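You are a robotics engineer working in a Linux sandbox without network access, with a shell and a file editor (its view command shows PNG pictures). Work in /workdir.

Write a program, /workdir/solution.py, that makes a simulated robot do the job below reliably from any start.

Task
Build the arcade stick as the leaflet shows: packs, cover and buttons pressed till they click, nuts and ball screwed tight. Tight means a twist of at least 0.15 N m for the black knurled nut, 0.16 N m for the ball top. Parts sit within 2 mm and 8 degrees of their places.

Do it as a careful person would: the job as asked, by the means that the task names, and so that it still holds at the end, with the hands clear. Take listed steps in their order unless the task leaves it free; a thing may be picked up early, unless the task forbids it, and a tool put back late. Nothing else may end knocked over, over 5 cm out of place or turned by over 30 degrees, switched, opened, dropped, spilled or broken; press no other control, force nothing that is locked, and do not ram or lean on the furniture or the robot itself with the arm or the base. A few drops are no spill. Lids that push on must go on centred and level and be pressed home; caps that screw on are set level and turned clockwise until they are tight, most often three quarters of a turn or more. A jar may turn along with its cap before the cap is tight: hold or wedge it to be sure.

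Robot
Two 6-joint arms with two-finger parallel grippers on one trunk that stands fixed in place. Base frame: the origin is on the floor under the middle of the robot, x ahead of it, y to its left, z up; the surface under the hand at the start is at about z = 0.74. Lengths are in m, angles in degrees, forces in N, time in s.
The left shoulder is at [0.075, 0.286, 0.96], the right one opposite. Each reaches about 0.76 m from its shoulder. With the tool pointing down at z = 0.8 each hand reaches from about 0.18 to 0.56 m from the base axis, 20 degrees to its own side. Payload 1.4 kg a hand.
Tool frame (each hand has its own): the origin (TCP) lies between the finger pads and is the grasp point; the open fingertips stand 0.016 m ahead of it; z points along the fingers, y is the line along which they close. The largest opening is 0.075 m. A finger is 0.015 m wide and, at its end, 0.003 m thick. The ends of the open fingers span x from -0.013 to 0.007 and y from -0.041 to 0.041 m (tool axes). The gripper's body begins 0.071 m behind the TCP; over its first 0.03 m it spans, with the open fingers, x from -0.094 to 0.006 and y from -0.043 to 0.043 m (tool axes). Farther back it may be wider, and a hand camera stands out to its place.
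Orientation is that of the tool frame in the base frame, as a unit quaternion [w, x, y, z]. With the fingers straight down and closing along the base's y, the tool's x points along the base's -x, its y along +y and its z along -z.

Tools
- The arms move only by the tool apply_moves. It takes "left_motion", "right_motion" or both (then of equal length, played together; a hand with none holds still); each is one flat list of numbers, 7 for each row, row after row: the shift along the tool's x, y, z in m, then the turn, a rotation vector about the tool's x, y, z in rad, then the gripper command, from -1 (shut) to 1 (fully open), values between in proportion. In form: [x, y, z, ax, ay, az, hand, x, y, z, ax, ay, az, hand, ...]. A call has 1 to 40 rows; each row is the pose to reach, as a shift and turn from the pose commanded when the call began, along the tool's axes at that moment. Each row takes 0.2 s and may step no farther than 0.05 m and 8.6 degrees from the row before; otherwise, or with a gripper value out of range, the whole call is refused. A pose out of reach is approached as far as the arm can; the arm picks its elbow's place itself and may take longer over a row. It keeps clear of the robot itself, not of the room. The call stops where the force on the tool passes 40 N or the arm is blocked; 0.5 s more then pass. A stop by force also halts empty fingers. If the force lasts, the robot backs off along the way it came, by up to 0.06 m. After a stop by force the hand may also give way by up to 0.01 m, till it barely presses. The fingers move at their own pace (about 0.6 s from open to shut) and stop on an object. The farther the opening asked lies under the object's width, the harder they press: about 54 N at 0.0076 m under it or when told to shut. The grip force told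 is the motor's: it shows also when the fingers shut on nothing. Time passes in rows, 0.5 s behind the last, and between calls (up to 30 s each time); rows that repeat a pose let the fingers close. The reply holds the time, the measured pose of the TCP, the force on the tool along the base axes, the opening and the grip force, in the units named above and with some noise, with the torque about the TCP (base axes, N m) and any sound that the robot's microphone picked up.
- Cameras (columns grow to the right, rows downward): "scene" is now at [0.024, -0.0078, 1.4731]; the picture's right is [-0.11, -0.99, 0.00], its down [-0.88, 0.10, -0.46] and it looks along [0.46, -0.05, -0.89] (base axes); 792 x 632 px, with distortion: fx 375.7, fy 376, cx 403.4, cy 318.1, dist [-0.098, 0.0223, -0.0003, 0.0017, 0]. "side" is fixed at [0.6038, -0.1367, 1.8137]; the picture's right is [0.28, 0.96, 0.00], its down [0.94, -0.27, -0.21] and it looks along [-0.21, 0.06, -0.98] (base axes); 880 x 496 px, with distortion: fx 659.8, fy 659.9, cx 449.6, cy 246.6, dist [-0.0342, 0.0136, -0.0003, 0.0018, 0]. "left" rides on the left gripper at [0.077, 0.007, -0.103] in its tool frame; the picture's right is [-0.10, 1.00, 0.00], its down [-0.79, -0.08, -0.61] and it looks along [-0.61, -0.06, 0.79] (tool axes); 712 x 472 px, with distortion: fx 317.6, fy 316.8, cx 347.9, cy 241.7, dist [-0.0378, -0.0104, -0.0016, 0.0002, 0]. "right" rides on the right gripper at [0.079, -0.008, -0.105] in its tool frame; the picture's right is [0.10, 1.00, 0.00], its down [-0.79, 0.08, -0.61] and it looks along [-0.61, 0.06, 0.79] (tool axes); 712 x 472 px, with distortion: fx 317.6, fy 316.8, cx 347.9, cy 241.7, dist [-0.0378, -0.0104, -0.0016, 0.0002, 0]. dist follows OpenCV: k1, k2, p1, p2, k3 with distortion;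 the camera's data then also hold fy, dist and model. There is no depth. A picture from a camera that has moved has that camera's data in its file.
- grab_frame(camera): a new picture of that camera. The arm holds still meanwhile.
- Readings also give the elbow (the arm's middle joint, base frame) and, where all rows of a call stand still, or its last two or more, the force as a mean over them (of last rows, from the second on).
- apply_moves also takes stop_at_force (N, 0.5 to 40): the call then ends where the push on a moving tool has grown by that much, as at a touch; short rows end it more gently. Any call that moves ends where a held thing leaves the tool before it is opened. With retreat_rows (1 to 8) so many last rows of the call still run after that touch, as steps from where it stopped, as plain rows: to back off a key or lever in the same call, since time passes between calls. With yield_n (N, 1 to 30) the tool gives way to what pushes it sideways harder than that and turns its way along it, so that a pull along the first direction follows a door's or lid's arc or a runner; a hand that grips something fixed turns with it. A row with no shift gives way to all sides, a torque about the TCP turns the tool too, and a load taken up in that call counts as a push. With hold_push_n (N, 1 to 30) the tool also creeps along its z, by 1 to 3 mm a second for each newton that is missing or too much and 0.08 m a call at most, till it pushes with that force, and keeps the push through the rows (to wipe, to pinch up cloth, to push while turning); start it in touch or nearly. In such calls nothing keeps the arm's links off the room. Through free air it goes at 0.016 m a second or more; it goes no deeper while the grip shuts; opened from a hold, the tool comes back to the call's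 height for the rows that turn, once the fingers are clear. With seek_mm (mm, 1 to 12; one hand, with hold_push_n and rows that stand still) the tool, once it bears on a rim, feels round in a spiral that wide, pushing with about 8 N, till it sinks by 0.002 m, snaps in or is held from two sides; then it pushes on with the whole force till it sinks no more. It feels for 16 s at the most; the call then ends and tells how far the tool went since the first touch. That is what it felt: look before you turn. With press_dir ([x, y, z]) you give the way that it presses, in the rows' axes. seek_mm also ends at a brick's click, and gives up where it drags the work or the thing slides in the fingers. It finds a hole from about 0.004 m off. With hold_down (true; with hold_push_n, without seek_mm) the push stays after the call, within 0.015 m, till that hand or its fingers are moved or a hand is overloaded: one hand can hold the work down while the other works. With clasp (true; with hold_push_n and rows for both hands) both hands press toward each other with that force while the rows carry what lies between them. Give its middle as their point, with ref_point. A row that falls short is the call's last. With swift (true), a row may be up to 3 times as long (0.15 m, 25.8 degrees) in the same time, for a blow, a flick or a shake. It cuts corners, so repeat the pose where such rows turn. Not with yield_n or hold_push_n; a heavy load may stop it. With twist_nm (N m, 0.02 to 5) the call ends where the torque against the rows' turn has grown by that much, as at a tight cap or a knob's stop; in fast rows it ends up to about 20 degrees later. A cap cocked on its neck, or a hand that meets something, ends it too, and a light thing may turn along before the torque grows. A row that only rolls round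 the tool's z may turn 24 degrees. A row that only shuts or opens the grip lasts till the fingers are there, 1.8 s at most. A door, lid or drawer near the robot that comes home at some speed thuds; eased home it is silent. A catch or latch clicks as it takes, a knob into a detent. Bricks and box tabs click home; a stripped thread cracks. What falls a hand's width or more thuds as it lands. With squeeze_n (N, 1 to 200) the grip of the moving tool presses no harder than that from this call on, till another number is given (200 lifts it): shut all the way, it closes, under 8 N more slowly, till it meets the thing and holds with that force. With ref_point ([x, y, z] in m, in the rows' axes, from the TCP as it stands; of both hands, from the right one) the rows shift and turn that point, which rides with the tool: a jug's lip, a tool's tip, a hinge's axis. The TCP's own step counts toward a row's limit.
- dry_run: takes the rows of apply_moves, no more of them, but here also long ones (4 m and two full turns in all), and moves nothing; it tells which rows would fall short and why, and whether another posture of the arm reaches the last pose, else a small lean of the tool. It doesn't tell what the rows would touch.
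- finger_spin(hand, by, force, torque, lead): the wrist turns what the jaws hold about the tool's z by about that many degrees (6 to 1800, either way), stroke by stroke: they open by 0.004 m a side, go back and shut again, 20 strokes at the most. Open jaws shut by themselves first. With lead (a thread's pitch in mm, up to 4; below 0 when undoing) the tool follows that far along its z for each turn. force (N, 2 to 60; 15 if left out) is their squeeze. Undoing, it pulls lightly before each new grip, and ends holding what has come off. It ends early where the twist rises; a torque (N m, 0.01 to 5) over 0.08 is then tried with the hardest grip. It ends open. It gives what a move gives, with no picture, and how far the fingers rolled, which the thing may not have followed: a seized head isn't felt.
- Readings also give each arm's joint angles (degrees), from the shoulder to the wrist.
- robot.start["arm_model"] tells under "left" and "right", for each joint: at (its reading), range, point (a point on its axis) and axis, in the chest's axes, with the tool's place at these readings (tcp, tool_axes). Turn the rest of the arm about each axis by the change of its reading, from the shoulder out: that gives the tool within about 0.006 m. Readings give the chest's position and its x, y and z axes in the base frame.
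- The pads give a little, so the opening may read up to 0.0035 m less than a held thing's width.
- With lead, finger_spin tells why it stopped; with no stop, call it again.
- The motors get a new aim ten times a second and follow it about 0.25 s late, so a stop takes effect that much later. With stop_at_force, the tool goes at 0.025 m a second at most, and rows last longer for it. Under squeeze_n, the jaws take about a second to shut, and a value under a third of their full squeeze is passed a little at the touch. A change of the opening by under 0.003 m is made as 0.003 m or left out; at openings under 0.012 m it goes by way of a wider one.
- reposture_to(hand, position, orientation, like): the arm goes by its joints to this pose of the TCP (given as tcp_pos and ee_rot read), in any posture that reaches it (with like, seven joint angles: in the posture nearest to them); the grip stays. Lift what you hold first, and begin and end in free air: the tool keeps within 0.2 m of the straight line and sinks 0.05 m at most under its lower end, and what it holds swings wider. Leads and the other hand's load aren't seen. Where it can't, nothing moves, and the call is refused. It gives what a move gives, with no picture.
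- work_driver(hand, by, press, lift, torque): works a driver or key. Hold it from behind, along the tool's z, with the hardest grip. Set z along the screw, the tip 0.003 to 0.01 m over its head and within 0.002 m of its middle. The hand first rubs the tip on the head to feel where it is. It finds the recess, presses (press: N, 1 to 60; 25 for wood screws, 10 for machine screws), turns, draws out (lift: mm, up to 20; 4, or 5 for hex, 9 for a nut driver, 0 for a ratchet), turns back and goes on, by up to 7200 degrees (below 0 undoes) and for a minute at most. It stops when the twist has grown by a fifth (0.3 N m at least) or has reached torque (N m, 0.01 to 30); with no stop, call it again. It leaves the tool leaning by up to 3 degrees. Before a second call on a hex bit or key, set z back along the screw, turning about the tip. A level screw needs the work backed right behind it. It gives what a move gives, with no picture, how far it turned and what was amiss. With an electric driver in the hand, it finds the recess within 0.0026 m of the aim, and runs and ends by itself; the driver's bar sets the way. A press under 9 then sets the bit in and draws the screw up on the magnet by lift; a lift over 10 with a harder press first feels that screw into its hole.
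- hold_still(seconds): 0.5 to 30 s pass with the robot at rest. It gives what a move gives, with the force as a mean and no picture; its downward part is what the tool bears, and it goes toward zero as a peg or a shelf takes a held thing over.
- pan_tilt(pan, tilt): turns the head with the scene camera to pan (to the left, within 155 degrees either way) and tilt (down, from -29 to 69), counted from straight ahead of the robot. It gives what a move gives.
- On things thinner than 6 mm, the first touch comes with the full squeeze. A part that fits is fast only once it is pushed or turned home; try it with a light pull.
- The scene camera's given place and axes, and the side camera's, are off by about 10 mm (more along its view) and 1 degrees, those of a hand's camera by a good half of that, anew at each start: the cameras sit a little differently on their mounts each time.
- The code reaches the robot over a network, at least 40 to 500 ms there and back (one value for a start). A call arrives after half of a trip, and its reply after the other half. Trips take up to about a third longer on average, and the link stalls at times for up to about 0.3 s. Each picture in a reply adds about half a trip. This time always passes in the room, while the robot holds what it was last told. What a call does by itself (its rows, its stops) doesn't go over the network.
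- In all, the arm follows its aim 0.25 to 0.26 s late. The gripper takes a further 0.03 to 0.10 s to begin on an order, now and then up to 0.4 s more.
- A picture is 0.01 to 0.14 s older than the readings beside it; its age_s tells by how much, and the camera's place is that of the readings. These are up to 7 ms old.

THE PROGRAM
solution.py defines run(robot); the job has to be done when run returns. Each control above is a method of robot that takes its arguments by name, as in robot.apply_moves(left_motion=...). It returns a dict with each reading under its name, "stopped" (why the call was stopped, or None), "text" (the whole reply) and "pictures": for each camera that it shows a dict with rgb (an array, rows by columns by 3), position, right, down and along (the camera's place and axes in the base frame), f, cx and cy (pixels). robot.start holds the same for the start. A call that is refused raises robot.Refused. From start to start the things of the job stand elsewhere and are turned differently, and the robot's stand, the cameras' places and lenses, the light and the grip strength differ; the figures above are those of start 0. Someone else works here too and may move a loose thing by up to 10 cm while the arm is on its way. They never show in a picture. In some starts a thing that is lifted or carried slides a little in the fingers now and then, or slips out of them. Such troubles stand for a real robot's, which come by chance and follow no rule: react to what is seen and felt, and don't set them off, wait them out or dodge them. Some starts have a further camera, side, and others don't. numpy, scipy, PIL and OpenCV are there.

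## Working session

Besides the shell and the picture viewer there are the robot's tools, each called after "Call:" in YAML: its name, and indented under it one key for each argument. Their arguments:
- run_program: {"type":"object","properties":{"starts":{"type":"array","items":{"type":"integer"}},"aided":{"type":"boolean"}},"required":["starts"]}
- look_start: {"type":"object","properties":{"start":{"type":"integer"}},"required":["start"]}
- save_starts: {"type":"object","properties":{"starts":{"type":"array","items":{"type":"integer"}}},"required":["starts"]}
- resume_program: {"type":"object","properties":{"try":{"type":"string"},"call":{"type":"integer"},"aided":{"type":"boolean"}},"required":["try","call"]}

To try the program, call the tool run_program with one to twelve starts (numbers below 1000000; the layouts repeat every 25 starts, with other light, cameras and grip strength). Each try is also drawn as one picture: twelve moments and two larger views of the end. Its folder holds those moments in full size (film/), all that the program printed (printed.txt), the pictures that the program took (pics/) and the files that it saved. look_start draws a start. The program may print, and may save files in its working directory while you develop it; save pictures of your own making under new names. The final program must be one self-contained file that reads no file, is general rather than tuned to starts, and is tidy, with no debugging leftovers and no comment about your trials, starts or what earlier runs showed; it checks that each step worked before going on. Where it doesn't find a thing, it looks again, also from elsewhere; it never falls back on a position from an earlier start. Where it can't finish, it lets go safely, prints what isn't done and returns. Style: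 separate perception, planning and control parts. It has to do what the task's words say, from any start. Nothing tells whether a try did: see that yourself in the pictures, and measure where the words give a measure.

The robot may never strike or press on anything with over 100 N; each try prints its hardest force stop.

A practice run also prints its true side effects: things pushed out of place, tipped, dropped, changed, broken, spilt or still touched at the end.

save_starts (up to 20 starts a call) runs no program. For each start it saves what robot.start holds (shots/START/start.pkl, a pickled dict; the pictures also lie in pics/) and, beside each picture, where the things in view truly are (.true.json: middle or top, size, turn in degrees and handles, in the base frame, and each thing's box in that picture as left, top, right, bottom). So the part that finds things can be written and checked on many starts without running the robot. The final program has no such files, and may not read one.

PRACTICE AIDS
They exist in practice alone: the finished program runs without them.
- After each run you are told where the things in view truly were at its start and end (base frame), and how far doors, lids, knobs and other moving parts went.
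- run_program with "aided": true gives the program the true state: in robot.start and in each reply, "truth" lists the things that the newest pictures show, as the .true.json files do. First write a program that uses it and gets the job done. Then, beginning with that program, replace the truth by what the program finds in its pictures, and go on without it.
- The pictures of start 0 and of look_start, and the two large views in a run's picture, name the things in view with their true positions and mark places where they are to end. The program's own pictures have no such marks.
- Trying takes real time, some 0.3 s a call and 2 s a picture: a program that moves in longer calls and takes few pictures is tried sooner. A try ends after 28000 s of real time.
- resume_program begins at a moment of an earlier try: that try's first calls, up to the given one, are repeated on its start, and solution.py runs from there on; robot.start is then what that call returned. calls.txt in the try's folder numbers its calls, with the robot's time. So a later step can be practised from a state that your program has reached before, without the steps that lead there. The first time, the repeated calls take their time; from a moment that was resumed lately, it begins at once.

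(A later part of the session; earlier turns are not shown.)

```bash
cd /workdir && cat src/h_parts.py
```

```text
# ======================================================================================================================
# Perception: the parts
# ======================================================================================================================

CELL, RING, SEARCH_REACH = 2 * MM, 4 * MM, 20 * MM
PLAINLY_THERE, STILL_THERE, CLOSE_CALL = 0.75, 0.5, 0.08
GLOSS_ALLOWANCES = {NUT: (0.1, 0.5), SLEEVE: (0.1, 0.5), WASHER: (0.25, 0.5), COVER: (0.25, 0), BUTTONS["white"]: (0.15, 0.8)}
HUES = dict(red=(5, 2.3), orange=(36, 2.2), yellow=(55, 2.2), green=(130, 1.35), blue=(-144, 1.3), purple=(-86, 0.65))
HUE_CIRCLE = np.exp(2j * np.pi * np.arange(3) / 3) * np.sqrt(2 / 3)


def likeness(colour, departure):
    """How well departures from the bare surface's colour (as logarithms) suit a part of this colour, from 0 to 1."""
    brightness, chroma = departure.mean(-1), departure @ HUE_CIRCLE
    if colour in HUES:
        hue, strength = HUES[colour]
        off_hue = np.angle(chroma * np.exp(-1j * hue * DEG), deg=True)
        return np.clip(2.5 * abs(chroma) / strength - 0.5, 0, 1) * np.exp(-(off_hue / 15) ** 4)
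    shade = dict(white=brightness / 0.5, black=-brightness / 1.6 - 0.15, grey=brightness / 0.3)[colour]
    return np.clip(shade, 0, 1) * np.clip(2 - abs(chroma) / 0.25, 0, 1)


def blurred(image, weights, width):
    """A weighted mean over a neighbourhood that is `width` cells wide."""
    weights = weights.astype(np.float32)[..., None]
    stack = np.dstack([image.reshape(weights.shape[:2] + (-1,)) * weights, weights]).astype(np.float32)
    coarse = max(1, int(width / 2))
    small = cv2.GaussianBlur(cv2.resize(stack, None, fx=1 / coarse, fy=1 / coarse, interpolation=cv2.INTER_AREA), (0, 0), width / coarse)
    stack = cv2.resize(small, stack.shape[1::-1])
    return (stack[..., :-1] / (stack[..., -1:] + 1e-4)).reshape(image.shape)


class Overview:
    """A picture as seen from above: how each cell of the bench departs from the colour of the bare surface there."""

    def __init__(self, world, picture):
        self.world, self.picture = world, picture
        xs, ys = (np.arange(low - 0.03, high + 0.03, CELL) for low, high in TABLE_AREA.T)
        cells = grid(xs, ys, [0.0]).reshape(len(xs), len(ys), 3)
        case, mat, table = world.inside_case(carry(world.bench, cells)), inside_by(MAT_AREA, cells), inside_by(TABLE_AREA, cells)
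        self.corner = cells[0, 0].copy()
        cells[case < 0, 2] = MAT_TOP - CASE_TOP
        self.places = carry(world.bench, cells)
        self.pixels = picture.project(self.places)
        uprights = [carry(thing.frame, piece.corners) for thing in world.uprights() for piece in thing.shape.pieces]
        self.shown = np.where(case < 0, picture.is_free(self.pixels, picture.without(uprights, 1)),
                              picture.is_free(self.pixels, picture.without(uprights[1:], 1)))
        self.plain = self.shown & ((case < 0) | picture.is_free(self.pixels, picture.without(world.dark_marks(), 2)))
        self.plain &= (abs(case) > 3 * MM) & (abs(mat + 1 * MM) > 3 * MM) & (table > 3 * MM)
        colours = np.log(sample(picture.light, self.pixels) + DARK_NOISE)
        self.ground = np.zeros_like(colours)
        for surface in (case > 0, (case <= 0) & (mat > 0), mat <= 0):
            bare = self.plain & surface
            if bare.any():
                usual = np.median(colours[bare], 0)
                ground = usual
                for tolerance in (1.0, 0.6, 0.35):
                    ground = usual + blurred(colours - usual, bare & (norm(colours - ground) < tolerance), 14)
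                self.ground[surface] = ground[surface]
        self.departure = colours - self.ground

    def usable(self, kind):
        return (self.shown if kind.colour in HUES else self.plain).astype(np.uint8)

    def spots(self, kind, free, count):
        """The pixels and places at which the bench looks most like this kind of part."""
        usable = self.usable(kind) & self.picture.is_free(self.pixels, free)
        like, width = likeness(kind.colour, self.departure), 0.6 * np.ptp(kind.shape.corners, axis=0)[:2].min() / 2 / CELL
        response = blurred(like * usable, 0.4 + 0.6 * usable, width) - 0.8 * blurred(like, usable, 3 * width)
        peaks = np.argwhere((response >= cv2.dilate(response, np.ones((7, 7)))) & (response > 0.06))
        found = []
        for place in self.places[tuple(peaks[np.argsort(-response[tuple(peaks.T)])].T)]:
            if len(found) < count and all(norm(place - other) > 1.3 * kind.shape.radius for other in found):
                found.append(place)
        return found


def oddness(frame):
    return np.interp(frame[2, 2], (-0.8, -0.5, 0.98, 1), (0.08, 0.04, 0.04, 0))


class Patch:
    """A finer look at an overview round one spot, for matching silhouettes against the colour of a kind of part."""

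    def __init__(self, overview, kind, free, spot, reach):
        self.world, self.picture, self.view = overview.world, overview.picture, (overview.picture, free)
        self.kind, self.spot = kind, spot
        self.cell = 1 * MM if kind.shape.radius < 0.04 else 2 * MM
        self.half = int((1.5 * kind.shape.radius + reach + 2 * RING) / self.cell)
        self.reach, steps = int(reach / self.cell), np.arange(-self.half, self.half + 1) * self.cell
        places = spot + grid(steps, steps, [0.0]).reshape(len(steps), len(steps), 3)
        pixels, cells = self.picture.project(places), ((self.world.on_bench(places) - overview.corner) / CELL)[..., 1::-1]
        departure = np.log(sample(self.picture.light, pixels) + DARK_NOISE) - sample(overview.ground, cells, cv2.INTER_NEAREST)
        self.usable = (self.picture.is_free(pixels, free) & self.picture.is_free(cells, overview.usable(kind))).astype(np.float32)
        self.like = np.max([likeness(colour, departure) for colour in (kind.colour, kind.label) if colour], 0).astype(np.float32) * self.usable

    def flattened(self, points):
        """Where the lines of sight through points meet the level of the spot."""
        eye = self.picture.eye
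        return eye + (points - eye) * ((self.spot[2] - eye[2]) / (points[..., 2:] - eye[2]))

    def lifted(self, place, z):
        eye = self.picture.eye
        return eye + (place - eye) * (z - eye[2]) / (place[2] - eye[2])

    def scores(self, frame, reach):
        """By how much the colour suits the part better inside its silhouette than round it, for each shift."""
        half = self.half - reach
        inside = np.zeros((2 * half + 1,) * 2, np.uint8)
        for piece in self.kind.shape.pieces:
            cells = (self.flattened(carry(frame, piece.corners)) - self.spot)[:, 1::-1] / self.cell + half
            middle = cells.mean(0)
            outline = cv2.convexHull(np.round((cells - 0.4 * unit(cells - middle)) * 16).astype(np.int32))
            cv2.fillConvexPoly(inside, outline, 1, shift=4)
        ring = cv2.dilate(inside, cv2.getStructuringElement(cv2.MORPH_ELLIPSE, (2 * int(RING / self.cell) + 1,) * 2)) - inside
        means = [cv2.matchTemplate(self.like, mask, cv2.TM_CCORR)
                 / np.maximum(cv2.matchTemplate(self.usable, mask, cv2.TM_CCORR), least * mask.sum() + 1)
                 for mask, least in ((inside.astype(np.float32), 0.75), (ring.astype(np.float32), 0.4))]
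        return means[0] - means[1]

    def match(self, attitude):
        """The best score of the part in this attitude, and its pose."""
        height = self.world.resting(self.kind, attitude, self.spot)[2, 3]
        scores = self.scores(pose(attitude[:3, :3], self.lifted(self.spot, height)), self.reach)
        place = self.spot + np.r_[np.subtract(np.unravel_index(scores.argmax(), scores.shape), self.reach), 0] * self.cell
        height = self.world.resting(self.kind, attitude, self.lifted(place, height))[2, 3]
        return scores.max(), pose(attitude[:3, :3], self.lifted(place, height))

    def score(self, frame):
        middle = self.reach
        offset = (self.flattened(place_of(frame)) - self.spot) / self.cell
        row, column = np.clip(np.round(offset[:2]), -middle, middle).astype(int)
        return self.scores(moved(frame, self.lifted(self.spot - np.array([row, column, 0]) * self.cell, frame[2, 3])
                                 - self.lifted(self.spot, frame[2, 3])), middle)[middle + row, middle + column]

    def backing(self, frame):
        """What the silhouette adds to the evidence of the edges. Gloss may take it away, and the cover's misleads."""
        allowance, weight = GLOSS_ALLOWANCES.get(self.kind, (0, 1))
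        return allowance + weight * max(self.score(frame), 0)

    def matches(self):
        """Scores and poses, best first."""
        attitudes = likely_attitudes(self.world, self.kind, self.lifted(self.spot, self.spot[2] + 5 * MM))
        found = [(score - oddness(frame), frame) for score, frame in map(self.match, attitudes)]
        return sorted(found, key=lambda item: -item[0])


def levelled(kind, frame):
    """The attitude in which the part can rest that is nearest to the given one."""
    up, ups = frame[2, :3], (np.array(kind.rests)[:, None] @ kind.spins)[..., 2, :3].reshape(-1, 3)
    nearest = ups[(ups @ up).argmax()]
    if kind.is_round:
        nearest = np.r_[unit(up[:2] + 1e-9) * norm(nearest[:2]), nearest[2]]
    return pose((swing_onto(swing(frame, nearest), Z) @ frame)[:3, :3], place_of(frame))


def likely_attitudes(world, kind, point):
    """The ways in which a part may lie at a point; at the mat's edge it may lean outward."""
    yaws = turn(Z, np.arange(0, 360, 15))
    groups = [yaws[:round(kind.period / 15) if abs(rest[2, 2]) > 0.99 else 24] @ rest for rest in kind.rests]
    if world.at_mat_edge(kind, point) and kind.shape.radius < 0.04:
        local = world.on_bench(point)
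        insides = np.r_[local[:2] - MAT_AREA[0], MAT_AREA[1] - local[:2]]
        hinge = swing(world.bench, np.array([-Y, X, Y, -X])[insides.argmin()])
        groups += [turn(hinge, tilt) @ groups[0] for tilt in ((15, 30, 45) if kind.is_round else (18,))]
    return np.concatenate(groups[:1] if kind is BALL else groups)


def centred(kind, picture, free, frame, reach):
    """The pose, at the same height, at which the part's edges lie best on those of the picture."""
    _, shifted = best_shift(kind.shape, picture, free, frame, reach / picture.pixel_size(place_of(frame)))
    return pose(frame[:3, :3], picture.on_level(picture.project(place_of(shifted)), frame[2, 3])[0])


def distinct(kind, scored, count):
    """The best-scoring poses that differ in attitude."""
    chosen = []
    for _, frame in sorted(scored, key=lambda item: -item[0]):
        if len(chosen) < count and all(kind.turn_between(frame, other) > 18 for other in chosen):
            chosen.append(frame)
    return chosen


def drafted(patch, frame):
    """The score and the pose of a part that is fitted to one view, free to lean."""
    fit = fit_pose(patch.kind.shape, [patch.view], frame, belief((10, 10, 3), (12, 12, 20)), reaches=(6, 3, 2))
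    return scrutiny(patch.kind.shape, *patch.view, fit.frame) + patch.backing(fit.frame), fit.frame


def drafts_by_silhouette(patch):
    """Scores and poses that begin from where the colours suit the part."""
    kind = patch.kind
    matches = [(score + (frame[2, 2] > 0.999 and kind.is_round), frame) for score, frame in patch.matches()]
    best = sorted(score for score, _ in matches)[-2:][0]
    return [drafted(patch, centred(kind, *patch.view, frame, 3 * MM if best > 0.45 else SEARCH_REACH))
            for frame in distinct(kind, [match for match in matches if match[0] > best - 0.25], 32)]


def drafts_by_outline(patch, point):
    """Scores and poses that begin from where the edges suit the part. Gloss and shade spoil a colourless silhouette."""
    world, kind = patch.world, patch.kind
    if kind is WASHER and norm(point - world.washer_place) < 0.025:
        point = world.washer_place
    attitudes = likely_attitudes(world, kind, point)
    if world.at_mat_edge(kind, point):
        attitudes = np.concatenate([attitudes, turn(Z, np.arange(0, 360, 45)) @ turn(Y, 22)])
    return [drafted(patch, centred(kind, *patch.view, world.resting(kind, attitude, point), SEARCH_REACH)) for attitude in attitudes]


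def drafts_by_top(kind, picture, free, frame, reach):
    """Scores and poses at which a box's top, level with that at `frame`, lies on edges. A glossy box shows little else."""
    corner = kind.shape.corners.max(0)
    sides, inner, half = np.round(corner[:2] / MM).astype(int), int(reach / MM), int((norm(corner) + reach) / MM)
    steps, near = np.arange(-half, half + 1) * MM, slice(half - inner, half + inner + 1)
    pixels = picture.project(place_of(frame) + grid(steps, steps, corner[2:]).reshape(len(steps), len(steps), 3))
    view, drafts = np.dstack([sample(np.log(picture.light.mean(-1) + DARK_NOISE), pixels), picture.is_free(pixels, free)]), []

    def on_two_sides(grey, shown, apart, length):
        change = abs(cv2.blur(np.roll(grey, 1, 0) - np.roll(grey, -1, 0), (9, 1)))
        edges = cv2.blur(np.where(shown > 0.99, clearness(cv2.dilate(change, np.ones((3, 1)))), 0.3), (2 * length, 1))
        return (np.roll(edges, apart, 0) + np.roll(edges, -apart, 0))[near, near]

    for yaw in np.arange(0, 180, 1.5):
        grey, shown = cv2.split(cv2.warpAffine(view, cv2.getRotationMatrix2D((half, half), -yaw, 1), view.shape[:2]))
        scores = on_two_sides(grey, shown, *sides) + on_two_sides(grey.T, shown.T, *sides[::-1]).T
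        offset = np.subtract(np.unravel_index(scores.argmax(), scores.shape), inner) * MM
        drafts.append((scores.max(), pose(place=place_of(frame)) @ turn(Z, yaw) @ shift(*offset)))
    return drafts


def ways_to_rest(world, kind, frame, views):
    """A part fitted as lying flat and, where that differs, as leaning on something; each with how unlikely that is."""
    flat = world.resting(kind, frame if kind is BALL else levelled(kind, frame), place_of(frame))
    turns = (0.01, 0.01) if kind is BALL else ((1, 1, 25), (15, 15, 25))
    flat = fit_pose(kind.shape, views, flat, belief((10, 10, 0.5), turns[0])).frame
    leaning = fit_pose(kind.shape, views, frame, belief((10, 10, 3), turns[1])).frame
    yield flat, oddness(flat)
    if angle_between(leaning[2, :3], flat[2, :3]) > 7 or abs(leaning[2, 3] - flat[2, 3]) > 4.5 * MM:
        yield leaning, oddness(flat) + (0.03 if world.at_mat_edge(kind, place_of(leaning)) else 0.12)


def drafts_near(overview, view, part):
    """The likeliest poses near a part's supposed place, each with the patch of its kind, for all that may lie there."""
    world, point, drafts = overview.world, place_of(part.frame), []
    spot = overview.picture.on_level(overview.picture.project(point), world.floor(point))[0]
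    for kind in world.lookalikes(part.kind):
        patch = Patch(overview, kind, view[1], spot, SEARCH_REACH)
        if kind is COVER:
            scored = drafts_by_top(kind, *view, world.resting(kind, UPRIGHT, point), 3 * SEARCH_REACH)
        else:
            scored = drafts_by_outline(patch, point) if kind in (NUT, WASHER, SLEEVE) else drafts_by_silhouette(patch)
        drafts += [(patch, frame) for frame in distinct(kind, scored, 8 if kind is NUT else 3)]
    return drafts


@dataclass
class Verdict:
    """How plainly the last view shows a part, and the other poses that suit the views nearly as well."""
    score: float
    kind: Kind
    frame: np.ndarray
    rivals: list


def recognise(drafts, views):
    """Chooses the draft that suits the views best. Each view may be a little off."""
    found = []
    for patch, draft in drafts:
        for frame, handicap in ways_to_rest(patch.world, patch.kind, draft, views):
            eased = [fit_pose(patch.kind.shape, [view], frame, belief((2, 2, 0.7), 1), reaches=(4, 3, 2)).frame for view in views]
            scores = [scrutiny(patch.kind.shape, *view, own) for view, own in zip(views, eased)]
            scores[-1] += patch.backing(eased[-1])
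            found.append((np.mean(scores) - handicap, scores[-1], patch.kind, eased[-1]))
    best, score, kind, frame = max(found, key=lambda item: item[0])
    rivals = [other for rank, _, other_kind, other in found if rank > best - CLOSE_CALL
              and (other_kind is not kind or kind is not BALL and kind.turn_between(frame, other) > 25)]
    return Verdict(score, kind, frame, rivals)


def identify(overview, part):
    """Brings a loose part up to date from a close view; tells whether it is there. Earlier views count unless it has moved."""
    world, picture = overview.world, overview.picture
    views = [(picture, picture.without(world.hulls(but=part, unchecked=False)))]
    drafts = drafts_near(overview, views[0], part)
    verdict = recognise(drafts, views)
    if part.views:
        drafts += [(drafts[0][0], frame) for frame in [part.frame] + part.rivals]
        known = recognise([draft for draft in drafts if gap(draft[1], part.frame)[0] < 12 * MM], part.views[-3:] + views)
        if known.score > STILL_THERE and (known.score > verdict.score - 0.4 or gap(verdict.frame, known.frame)[0] < 5 * MM):
            verdict, views = known, part.views[-3:] + views
    score, kind, frame = verdict.score, verdict.kind, verdict.frame
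    say("identify", part.kind.name, "->", kind.name, "views", len(views), "rivals", len(verdict.rivals), "score %.2f" % score, "tilt %.0f" % angle_between(axis_of(frame), Z), "slant %.0f" % angle_between(picture.eye - place_of(frame), Z), offset_of(frame, part.frame)[:3] / MM, place_of(frame) / MM)  # dev
    note("fit", number=picture.number, kind=kind.name, frame=frame, score=score, views=len(views), before=part.frame, was=part.kind.name, had=len(part.views))  # dev
    part.support = score
    if len(views) == 1 and score < PLAINLY_THERE:
        part.views = []
        return False
    if kind is BALL and part.kind is BALL:
        frame = pose(part.frame[:3, :3], place_of(frame))
    part.kind, part.frame, part.views, part.rivals = kind, frame, views, verdict.rivals
    for other in world.parts_at(place_of(frame)):
        if other.state == "loose" and not other.views:
            world.parts.remove(other)
    if kind is BALL:
        find_bore(part, *views[-1], 2 * MM)
    return True


def shows_well(picture, part, target):
    """Whether a close view of one part is also good for another."""
    place = place_of(part.frame)
    return (gap(part.frame, target.frame)[0] < 0.12 and angle_between(picture.eye - place, Z) < 50
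            and picture.is_free(picture.project(place + 0.02 * np.c_[circle(8), np.zeros(8)])).all())


def find_parts(world, picture, wanted, least_score):
    """Looks for the wanted kinds of part, plainest first, wherever no part is known to be; adds them to the world."""
    overview = Overview(world, picture)
    for kinds in SEARCH_ORDER:
        missing = [kind for kind in wanted if kind in kinds]
        if not missing:
            continue
        free = picture.without(world.hulls(), 1)
        spots = overview.spots(missing[0], free, len(missing) + 4)
        best = {kind: [Patch(overview, kind, free, spot, 5 * MM + kind.shape.radius ** 2 / 0.11).matches()[0] for spot in spots]
                for kind in set(missing)}
        note("candidates", best={kind.name: value for kind, value in best.items()})  # dev
        scores = np.array([[-1 if world.is_blank(kind, place_of(frame)) else score for score, frame in best[kind]]
                           for kind in missing])
        for row, column in zip(*linear_sum_assignment(-scores)):
            frame = best[missing[row]][column][1]
            if scores[row, column] > least_score and not world.parts_at(place_of(frame)):
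                world.parts.append(Part(missing[row], frame, support=scores[row, column]))


def find_bore(part, picture, free, reach):
    """Turns the ball's frame to where its bore shows, or else to where it may yet be; tells whether it shows."""
    _, frame = best_shift(BALL.shape, picture, free, part.frame, reach / picture.pixel_size(place_of(part.frame)))
    frame = fit_pose(BALL.shape, [(picture, free)], frame, belief(5, 0.01)).frame
    directions = spread_directions(4000)
    first = unit(np.cross(directions, [0.48, 0.6, 0.64]))
    rings = directions[:, None] + np.multiply.outer([0.1, 0.28], circle(8) @ np.stack([first, np.cross(directions, first)], 1))
    pixels = picture.project(carry(frame, BALL_RADIUS * MM * unit(rings)))
    inside, outside = np.log(sample(picture.light, pixels) + DARK_NOISE)
    shown = angle_between(swing(frame, directions), picture.eye - place_of(frame)) < 60
    shown &= picture.is_free(pixels[1], free).all(-1) & (np.median(outside[..., 0] - outside[..., 1], -1) > 0.8)
    darkness = shown * (np.quantile(outside[..., 0], 0.25, axis=-1) - inside[..., 0].mean(-1))
    seen, bore_at = darkness.max() > 0.45, -Z
    if seen:
        bore_at = unit(np.maximum(darkness - 0.6 * darkness.max(), 0) @ directions)
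        part.unseen = directions[angle_between(directions, bore_at) < 10]
    else:
        for candidates in (part.unseen, spread_directions(500)):
            part.unseen = candidates[~shown[(candidates @ directions.T).argmax(1)]]
            if len(part.unseen) > 5:
                break
        if shown[0]:
            crowds = (part.unseen @ part.unseen.T > np.cos(25 * DEG)).sum(1)
            bore_at = part.unseen[(crowds * (3 - part.unseen[:, 2])).argmax()]
    rotation = swing_onto(-Z, bore_at)
    say("bore", seen, "%.2f" % darkness.max(), "shown", shown.sum(), "turned %.0f" % angle_between(-Z, bore_at), "tilt %.0f" % angle_between(swing(part.frame, bore_at), -Z), offset_of(frame, part.frame)[:3] / MM)  # dev
    note("bore", number=picture.number, frame=frame @ rotation, seen=seen, darkness=darkness.max())  # dev
    part.frame, part.unseen = part.frame @ rotation, part.unseen @ rotation[:3, :3]
    return seen


def at_like_distance(eye, frame, before):
    """A small part's size in a picture tells little of its distance. That is mostly kept, unless the part has plainly slid."""
    sight, move = unit(place_of(before) - eye), place_of(frame) - place_of(before)
    along = sight * (move @ sight)
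    return moved(frame, -along * np.interp(norm(move - along), (2 * MM, 4 * MM), (0.75, 0)))


def fit_held(picture, kind, in_hand, surety):
    """The pose in the tool's frame of a part between the fingers, and the best evidence that there has been for it.

    A part that has shown more plainly before is taken to have moved only where that fits much better.
    """
    tool, shape, views = picture.tool, kind.shape_over_case, [(picture, picture.free)]
    slack = belief((2, 0.4, 2), (1, 0.01 if kind is BALL else 3, 1), tool)
    stayed = fit_pose(shape, views, tool @ in_hand, belief(0.2, 0.2), reaches=(3, 2))
    eased, *slid = (fit_pose(shape, views, tool @ shift(*slide) @ in_hand, slack, reaches=(6, 4, 3, 2, 2))
                    for slide in np.array([(0, 0, 0), (0, 0, 5), (4, 0, 0), (-4, 0, 0)]) * MM)
    slipped = max(slid, key=lambda fit: fit.evidence)
    handicap = 0.15 if eased.evidence < surety - 0.1 else -0.03
    _, fit = max([(stayed.evidence, stayed), (eased.evidence - handicap, eased), (slipped.evidence - 0.15, slipped)],
                 key=lambda item: item[0])
    frame = at_like_distance(picture.eye, fit.frame, tool @ in_hand) if kind.is_round else fit.frame
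    say("held", kind.name, "evidence %.2f %.2f %.2f" % (stayed.evidence, eased.evidence, slipped.evidence), "support %.2f" % fit.support, fit.count, offset_of(inverse(tool) @ frame, in_hand) / PU)  # dev
    note("held", number=picture.number, kind=kind.name, frame=frame, before=tool @ in_hand, evidence=fit.evidence)  # dev
    return inverse(tool) @ frame, max(surety, fit.evidence) if fit is stayed else fit.evidence


def height_on_seat(picture, part):
    """How far a mounted part shows above its seat; NaN if it doesn't show there."""
    fits = [fit_pose(part.kind.shape_over_case, [(picture, picture.free)], moved(part.frame, lift * Z), belief((0.7, 0.7, 3), 1.5))
            for lift in (0, 5 * MM)]
    fit = max(fits, key=lambda fit: fit.evidence)
    say("seated", part.kind.name, "evidence %.2f" % fit.evidence, "support %.2f" % fit.support, fit.count, offset_of(fit.frame, part.frame) / PU)  # dev
    note("seated", number=picture.number, kind=part.kind.name, frame=fit.frame, before=part.frame, evidence=fit.evidence)  # dev
    return offset_of(fit.frame, part.frame)[2] if fit.evidence > 0.45 else np.nan
```

```bash
cd /workdir && cat src/k_scout.py src/l_job.py
```

```text
# ======================================================================================================================
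# The job: finding the case and the parts
# ======================================================================================================================

HEAD_POSES = [(0, 58), (15, 52), (-15, 52), (0, 66)]
CLOSE_VIEW, WIDE_VIEW = 0.155, 0.26


class Crew:
    """The two hands. One works while the other keeps out of its way."""

    def __init__(self, robot, world):
        self.hands = {name: Hand(robot, name, world) for name in SIDES}
        self.planners = {name: hand.planner for name, hand in self.hands.items()}

    def use(self, name):
        for other in self.hands.values():
            if other.name != name:
                other.park()
        return self.hands.get(name)

    def park(self):
        self.use(None)

    def recover(self):
        for hand in self.hands.values():
            if not hand.is_parked():
                hand.recover()

    def other(self, hand):
        return next(other for other in self.hands.values() if other is not hand)

    def holder(self):
        return next((hand for hand in self.hands.values() if hand.part is not None), None)

    def best(self, propose, what):
        """The hand that has the better proposal, and its pose."""
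        choice = min((propose(hand) for hand in self.hands.values()), key=cost_of)
        if not np.isfinite(choice.cost):
            raise OutOfReach(f"no hand can {what}")
        return self.use(choice.hand), choice.tool


class Scout:
    """Keeps the world up to date: it takes pictures where they are needed."""

    def __init__(self, robot, world, crew):
        self.robot, self.world, self.crew = robot, world, crew
        self.head_poses = itertools.cycle(HEAD_POSES)

    def scene_picture(self):
        """A picture of the whole bench, with its camera placed by the case. The first one tells where the case is."""
        self.crew.park()
        for pan, tilt in itertools.islice(self.head_poses, len(HEAD_POSES)):
            self.robot.pan_tilt(pan=pan, tilt=tilt)
            picture = Picture(self.robot.grab_frame(camera="scene")["pictures"]["scene"])
            guess = search_case(picture, picture.free, shift(0.475, 0, CASE_TOP), 0.25, range(-6, 7, 3))
            fit = fit_pose(CASE_FACE, [(picture, picture.free)], guess, belief(15, 1), reaches=(3, 2, 2))
            say("case", place_of(fit.frame) / MM, "support %.2f" % fit.support)  # dev
            if self.world.case is None and fit.support > 0.4:
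                self.world.set_bench(standing(fit.frame))
                note("case", case=self.world.case)  # dev
            if self.world.case is not None and gap(fit.frame, self.world.case)[0] < 0.05:
                picture.camera = self.world.case @ inverse(fit.frame) @ picture.camera
                self.world.leaflet = find_leaflet(picture, self.world.bench)
                note("scene", picture=picture)  # dev
                return picture
        raise Mishap("the case was not found")

    def find_parts_afresh(self):
        picture = self.scene_picture()
        self.world.forget_loose_parts()
        find_parts(self.world, picture, self.world.lacking(self.world.parts), 0.15)

    def survey(self):
        """Finds the case and the parts roughly, and calibrates each arm on the case."""
        self.find_parts_afresh()
        for name in SIDES:
            hand = self.crew.use(name)
            for posture in hand.planner.practice_views(hand.arm.joints, 6):
                hand.go_by_joints(posture)
                hand.look()
            if len(hand.calibration.sightings) < 4:
                raise Mishap(f"the {name} hand's camera did not find the case")

    def face(self, target, distance, slant, avoid=(), but=None):
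        """Brings the camera of the handier hand to bear on a point."""
        hand, tool = self.crew.best(lambda hand: hand.planner.viewpoint(target, hand.arm.joints, distance, slant, Z, avoid, but),
                                    "look there")
        hand.go(tool, FULL_OPENING)
        return hand

    def check_case(self):
        self.face(place_of(self.world.case), WIDE_VIEW, 15).look(case_in_doubt=True)

    def examine(self, picture, part):
        """Brings a loose part and its neighbours up to date from a close view; tells whether the part is there."""
        overview = Overview(self.world, picture)
        there = identify(overview, part)
        for other in self.world.loose_parts():
            if other is not part and not other.views and other in self.world.parts and shows_well(picture, other, part):
                if not identify(overview, other) and other.support < 0.4:
                    self.world.parts.remove(other)
        return there

    def is_still_there(self, picture, part):
        """Examines a part once more. Where one was missed before and then found again, it is just hard to see."""
        kind, place = part.kind, place_of(part.frame)
        there = self.examine(picture, part) or any(norm(place - other) < 4 * MM for other in self.world.missed_places)
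        if not there:
            self.world.missed_places.append(place)
        return there and part.kind is kind

    def inspect(self, part):
        """Looks at a loose part from close by, and again from elsewhere unless it plainly stands there."""
        part.views, eyes, misses = [], [], 0
        with suppress(OutOfReach):
            while misses < 3 and len(eyes) < 5 and part in self.world.parts:
                picture = self.face(place_of(part.frame), CLOSE_VIEW + part.kind.shape.radius, 28, eyes, part).look()
                eyes.append(picture.eye)
                if not self.examine(picture, part):
                    misses += 1
                elif not part.rivals and len(part.views) >= self.world.views_needed(part):
                    break
        if not part.views:
            self.world.blanks.append((part.kind, place_of(part.frame)))
            self.world.lose(part)

    def confirmed(self, kind, seat):
        """Inspects what seems to lie on the case, where it is in the way, and then what may be of this kind, till one is."""
        for part in self.world.loose_parts():
            if not part.views and self.world.inside_case(place_of(part.frame)) > 0:
                self.inspect(part)
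        while True:
            candidates = [part for part in self.world.loose_parts()
                          if part.kind is kind or not part.views and part.kind in self.world.lookalikes(kind)]
            if not candidates:
                return None
            part = min(candidates, key=lambda part: (part.kind is not kind, part.setbacks, gap(part.frame, seat)[0]))
            self.inspect(part)
            if part.views and part.kind is kind:
                return part

    def search_pictures(self, kind):
        """Pictures of where such a part was last, of the whole bench, and of each stretch of it from close by."""
        last_places = [self.world.last_places.pop(kind)] if kind in self.world.last_places else []
        yield from self.wide_views(last_places)
        yield self.scene_picture(), 0.15
        yield from self.wide_views(self.world.stretches())

    def wide_views(self, places):
        for place in places:
            with suppress(OutOfReach):
                yield self.face(np.r_[place[:2], self.world.floor(place)], WIDE_VIEW, 10).look(), 0.3

    def locate(self, kind, seat):
        """A loose part of this kind that has just been seen from close by. One that has got lost is looked for first."""
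        part, pictures = None if kind in self.world.last_places else self.confirmed(kind, seat), self.search_pictures(kind)
        while part is None:
            picture, least_score = next(pictures, (None, None))
            if picture is None:
                self.world.forget_loose_parts()
                raise Mishap(f"no {kind.name} was found")
            find_parts(self.world, picture, self.world.lacking(self.world.parts), least_score)
            part = self.confirmed(kind, seat)
        return part

    def show(self, hand):
        """Shows the held ball to the other hand's camera to find its bore; tells whether it was found."""
        viewer, part = self.crew.other(hand), hand.part
        for _ in range(3):
            showing = hand.planner.showing_pose(hand.in_hand, hand.arm.joints, hand.spheres())
            if showing.tool is None:
                break
            hand.go(showing.tool)
            part.frame, self.world.raised_hands[hand.name] = hand.load, hand.tool
            view = viewer.planner.viewpoint(place_of(part.frame), viewer.arm.joints, 0.2, 20, -axis_of(part.frame))
            if view.tool is None:
                break
            viewer.go(view.tool, FULL_OPENING)
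            picture = viewer.look()
            in_front = [hull for hull in hand.hulls()
                        if norm(hull.mean(0) - picture.eye) < norm(place_of(part.frame) - picture.eye) - 8 * MM]
            found = find_bore(part, picture, picture.without(in_front, 4), 10 * MM)
            hand.in_hand = pose((inverse(hand.tool) @ part.frame)[:3, :3], place_of(hand.in_hand))
            viewer.park()
            if found:
                return True
        return False


# ======================================================================================================================
# The job: building
# ======================================================================================================================

ATTEMPTS = 10
NUDGES = np.array([(1, 0, 0), (-1, 0, 0), (0, 1, 0), (0, -1, 0)]) * 0.8 * MM
SEATED_WITHIN = 2.5 * MM
LEAST_SURETY = 0.25


class Builder:
    def __init__(self, robot):
        self.robot, self.world = robot, World()
        self.crew = Crew(robot, self.world)
        self.scout = Scout(robot, self.world, self.crew)
        self.mounted, self.tries, self.nudges, self.is_upset = {}, Counter(), itertools.cycle(NUDGES), False

    def route(self, part, step):
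        return Route(self.world, self.crew.planners, part, step)

    # Getting a part into the hand -------------------------------------------------------------------------------------

    def take(self, part, route):
        """Hovers over the part and looks at it afresh till the grasp stands; gives the hand that took it, and the grasp."""
        kind, grasp = part.kind, route.grasp()
        for _ in range(4):
            if grasp is None:
                break
            hand = self.crew.use(grasp.hand)
            say("take", kind.name, grasp.hand, "cost %.1f" % grasp.cost, "lean %.0f" % angle_between(axis_of(grasp.tool), -Z), "width", grasp.width, "rough", grasp.is_rough)  # dev
            hand.approach(grasp.tool, HOVER, grasp.opening)
            planned, before = grasp, part.frame
            if not self.scout.is_still_there(hand.look(), part):
                raise Mishap(f"the {kind.name} is no longer where it was")
            grasp = planned.following(kind, before, part.frame) or route.grasp(favoured=planned)
            if grasp is not None and planned.is_like(grasp.hand, grasp.tool):
                self.world.failed_grasps.append(grasp)
                hand.pick(part, grasp)
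                self.world.failed_grasps.clear()
                return hand, grasp
        part.setbacks += 1
        raise Mishap(f"no hand can take the {kind.name}")

    def set_down(self, hand, route):
        choice = route.to_station(hand.name, inverse(hand.in_hand), hand.width)
        if not np.isfinite(choice.cost):
            choice = route.to_mat(hand.name, hand.spheres(hand.width + 2 * RELEASE_GAP))
        if not np.isfinite(choice.cost):
            raise Mishap(f"there is no room to set the {hand.part.kind.name} down")
        say("set down", place_of(choice.tool) / MM, "cost %.1f" % choice.cost, "lean %.0f" % angle_between(axis_of(choice.tool), -Z), "tilt %.0f" % angle_between(axis_of(choice.tool @ hand.in_hand), Z))  # dev
        hand.approach(choice.tool, 0.025)
        hand.glide(moved(choice.tool, -3 * MM * Z), step=4 * MM)
        hand.let_go("loose", hand.load)
        hand.rise()

    def empty_hands(self):
        hand = self.crew.holder()
        if hand is not None:
            self.crew.use(hand.name)
            self.set_down(hand, self.route(hand.part, next(step for step in LEAFLET_STEPS if step.kind is hand.part.kind)))

    def fetch(self, step):
        """Gets a part for the step into a hand that can put it on its seat, if need be by way of the mat."""
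        for _ in range(5):
            part = self.scout.locate(step.kind, self.world.case @ step.seat)
            route = self.route(part, step)
            hand, grasp = self.take(part, route)
            hand.check_hold()
            if not grasp.is_rough and (self.scout.show(hand) if step.kind is BALL else hand.surety > LEAST_SURETY):
                held = hand.name, inverse(hand.in_hand), hand.width
                cost = route.to_seat(*held).cost
                if cost < REGRASP_COST or cost < route.to_station(*held).cost:
                    return hand, route
            self.set_down(hand, route)
        raise Mishap(f"the {step.kind.name} could not be turned the right way")

    # Putting it on its seat -------------------------------------------------------------------------------------------

    def hover(self, hand, route, step):
        """Brings the part over its seat and sees how it sits in the fingers; gives the pose that it is to come down to."""
        for _ in range(3):
            choice = route.to_seat(hand.name, inverse(hand.in_hand), hand.width)
            if not np.isfinite(choice.cost):
                break
            frame = moved(choice.tool @ hand.in_hand, -step.let_go * Z)
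            say("hover", "cost %.1f" % choice.cost, "lean %.0f" % angle_between(axis_of(choice.tool), -Z))  # dev
            hand.approach(choice.tool, step.entry - step.let_go + 0.016)
            if hand.check_hold():
                return frame
        raise Mishap(f"the {step.kind.name} has slid in the fingers")

    def insert(self, hand, step, frame):
        """Lowers the held part into its seat; tells whether it went in."""
        fastening, heights, clicks = step.fastening, step.stages(), hand.arm.clicks
        for top, bottom in zip(heights, heights[1:]):
            hand.lower(frame, top, bottom)
            height = offset_of(hand.load, frame)[2]
            say("lowered", "to %.1f" % (bottom / MM), offset_of(hand.load, frame) / PU, hand.arm.reply[hand.name + "_wrist_force"])  # dev
            if height > bottom + 3.5 * MM:
                break
        if height > step.caught or not hand.has_width():
            return False
        if isinstance(fastening, Thread):
            hand.wind(hand.planner.first_stroke(hand.part, moved(frame, step.let_go * Z), hand.in_hand, hand.width + 2 * RELEASE_GAP))
            return hand.is_held_down()
        if isinstance(fastening, Snap) and fastening.while_held:
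            hand.push(fastening.force, clicks)
            return hand.arm.clicks > clicks
        return True

    def mount(self, step):
        hand, route = self.fetch(step)
        part, clicks = hand.part, hand.arm.clicks
        for nudge in (np.zeros(3), np.zeros(3), next(self.nudges)):
            frame = self.hover(hand, route, step)
            if self.insert(hand, step, moved(frame, nudge)):
                self.mounted[step], part.turned = part, 0.0
                hand.let_go("mounted", self.world.case @ step.seat)
                part.is_fast = isinstance(step.fastening, Snap) and hand.arm.clicks > clicks
                hand.rise(HOVER + step.entry / 2)
                return
            hand.rise(step.entry + 0.016 - offset_of(hand.load, frame)[2])
        raise Mishap(f"the {step.kind.name} did not go in")

    def unmount(self, step):
        part = self.mounted.pop(step)
        part.state, part.is_fast = "loose", False
        self.scout.inspect(part)

    # Making it fast ---------------------------------------------------------------------------------------------------

    def press(self, part, step):
        """Presses on the part with the shut fingertips till it clicks."""
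        hand, tool = self.crew.best(lambda hand: hand.planner.pressing_pose(part, hand.arm.joints), f"press the {part.kind.name}")
        clicks = hand.arm.clicks
        say("press", hand.name, "lean %.0f" % angle_between(axis_of(tool), -Z))  # dev
        hand.approach(tool, step.let_go + 12 * MM, 0)
        hand.glide(moved(tool, (step.let_go + 7 * MM) * Z), settle=True)
        hand.glide(moved(tool, (step.let_go - 9 * MM) * Z), step=4 * MM)
        hand.push(step.fastening.force, clicks)
        part.is_fast = hand.arm.clicks > clicks
        hand.rise()

    def screw(self, part, thread):
        """Turns the part down its thread, stroke by stroke, till it has withstood the twist again and again."""
        hand, tools = self.crew.best(lambda hand: hand.planner.best_stroke(part, thread), f"turn the {part.kind.name}")
        opening, stops = thread.width * MM + 2 * STROKE_GAP, 0
        say("screw", hand.name, "sweep", STROKE_STEP * (len(tools) - 1), "lean %.0f" % angle_between(axis_of(tools[0]), -Z))  # dev
        hand.approach(tools[0], 0.045, opening)
        hand.look()
        hand.come_down(tools[0], 0.025, opening)
        while not part.is_fast and part.turned < 2 * thread.length:
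            angle, withstood = hand.stroke(tools, thread)
            part.turned, stops = part.turned + angle, stops + 1 if withstood else 0
            part.is_fast = stops >= (2 if part.turned > 0.8 * thread.length else 5)
            watch(hand, part)  # dev
        hand.grip(opening)
        hand.rise(0.045)
        self.scout.check_case()

    def is_seated(self, part, within=SEATED_WITHIN):
        """Looks whether the part lies on its seat, and from elsewhere if that is not plain."""
        eyes = []
        for _ in range(3):
            picture = self.scout.face(place_of(part.frame), CLOSE_VIEW + 0.015, 45, eyes, part).look()
            eyes.append(picture.eye)
            if height_on_seat(picture, part) < within:
                return True
        return False

    # The steps --------------------------------------------------------------------------------------------------------

    def take_stock(self, step):
        """Finds out how things stand after a mishap."""
        self.empty_hands()
        self.scout.check_case()
        if step in self.mounted and not self.is_seated(self.mounted[step], step.caught):
            self.unmount(step)
        if self.tries[step] % 3 == 0:
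            self.scout.find_parts_afresh()

    def carry_out(self, step):
        """Does one step of the leaflet, or what is left of it after a mishap."""
        self.tries[step] += 1
        if self.tries[step] > 1:
            self.take_stock(step)
        if step not in self.mounted:
            self.mount(step)
        part = self.mounted[step]
        if isinstance(step.fastening, Thread):
            self.screw(part, step.fastening)
        for _ in range(2):
            if isinstance(step.fastening, Snap) and not part.is_fast:
                self.press(part, step)
        if not (part.is_fast if isinstance(step.fastening, Snap) else self.is_seated(part)):
            self.unmount(step)
            raise Mishap(f"the {part.kind.name} is not home on its seat")
        if step.fastening and not part.is_fast:
            print(f"not sure: the {part.kind.name} is down on its seat, but the fingers slip before it feels tight")

    def persist(self, action, *arguments):
        """Takes an action up again after each mishap; tells whether it got done."""
        for _ in range(ATTEMPTS):
            try:
                if self.is_upset:
                    self.is_upset = False
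                    self.crew.recover()
                action(*arguments)
                return True
            except (Mishap, self.robot.Refused, ValueError) as mishap:
                print(f"mishap: {mishap}")
                say("MISHAP", mishap, traceback.format_exc() if isinstance(mishap, ValueError) else "")  # dev
                self.is_upset = True
        return False

    def build(self):
        steps = list(LEAFLET_STEPS)
        if self.persist(self.scout.survey):
            while steps and self.persist(self.carry_out, steps[0]):
                steps.pop(0)
        self.persist(self.empty_hands)
        self.persist(self.crew.park)
        print("not done: " + ", ".join(step.kind.name for step in steps) if steps else "The arcade stick is built.")


def run(robot):
    Builder(robot).build()
```

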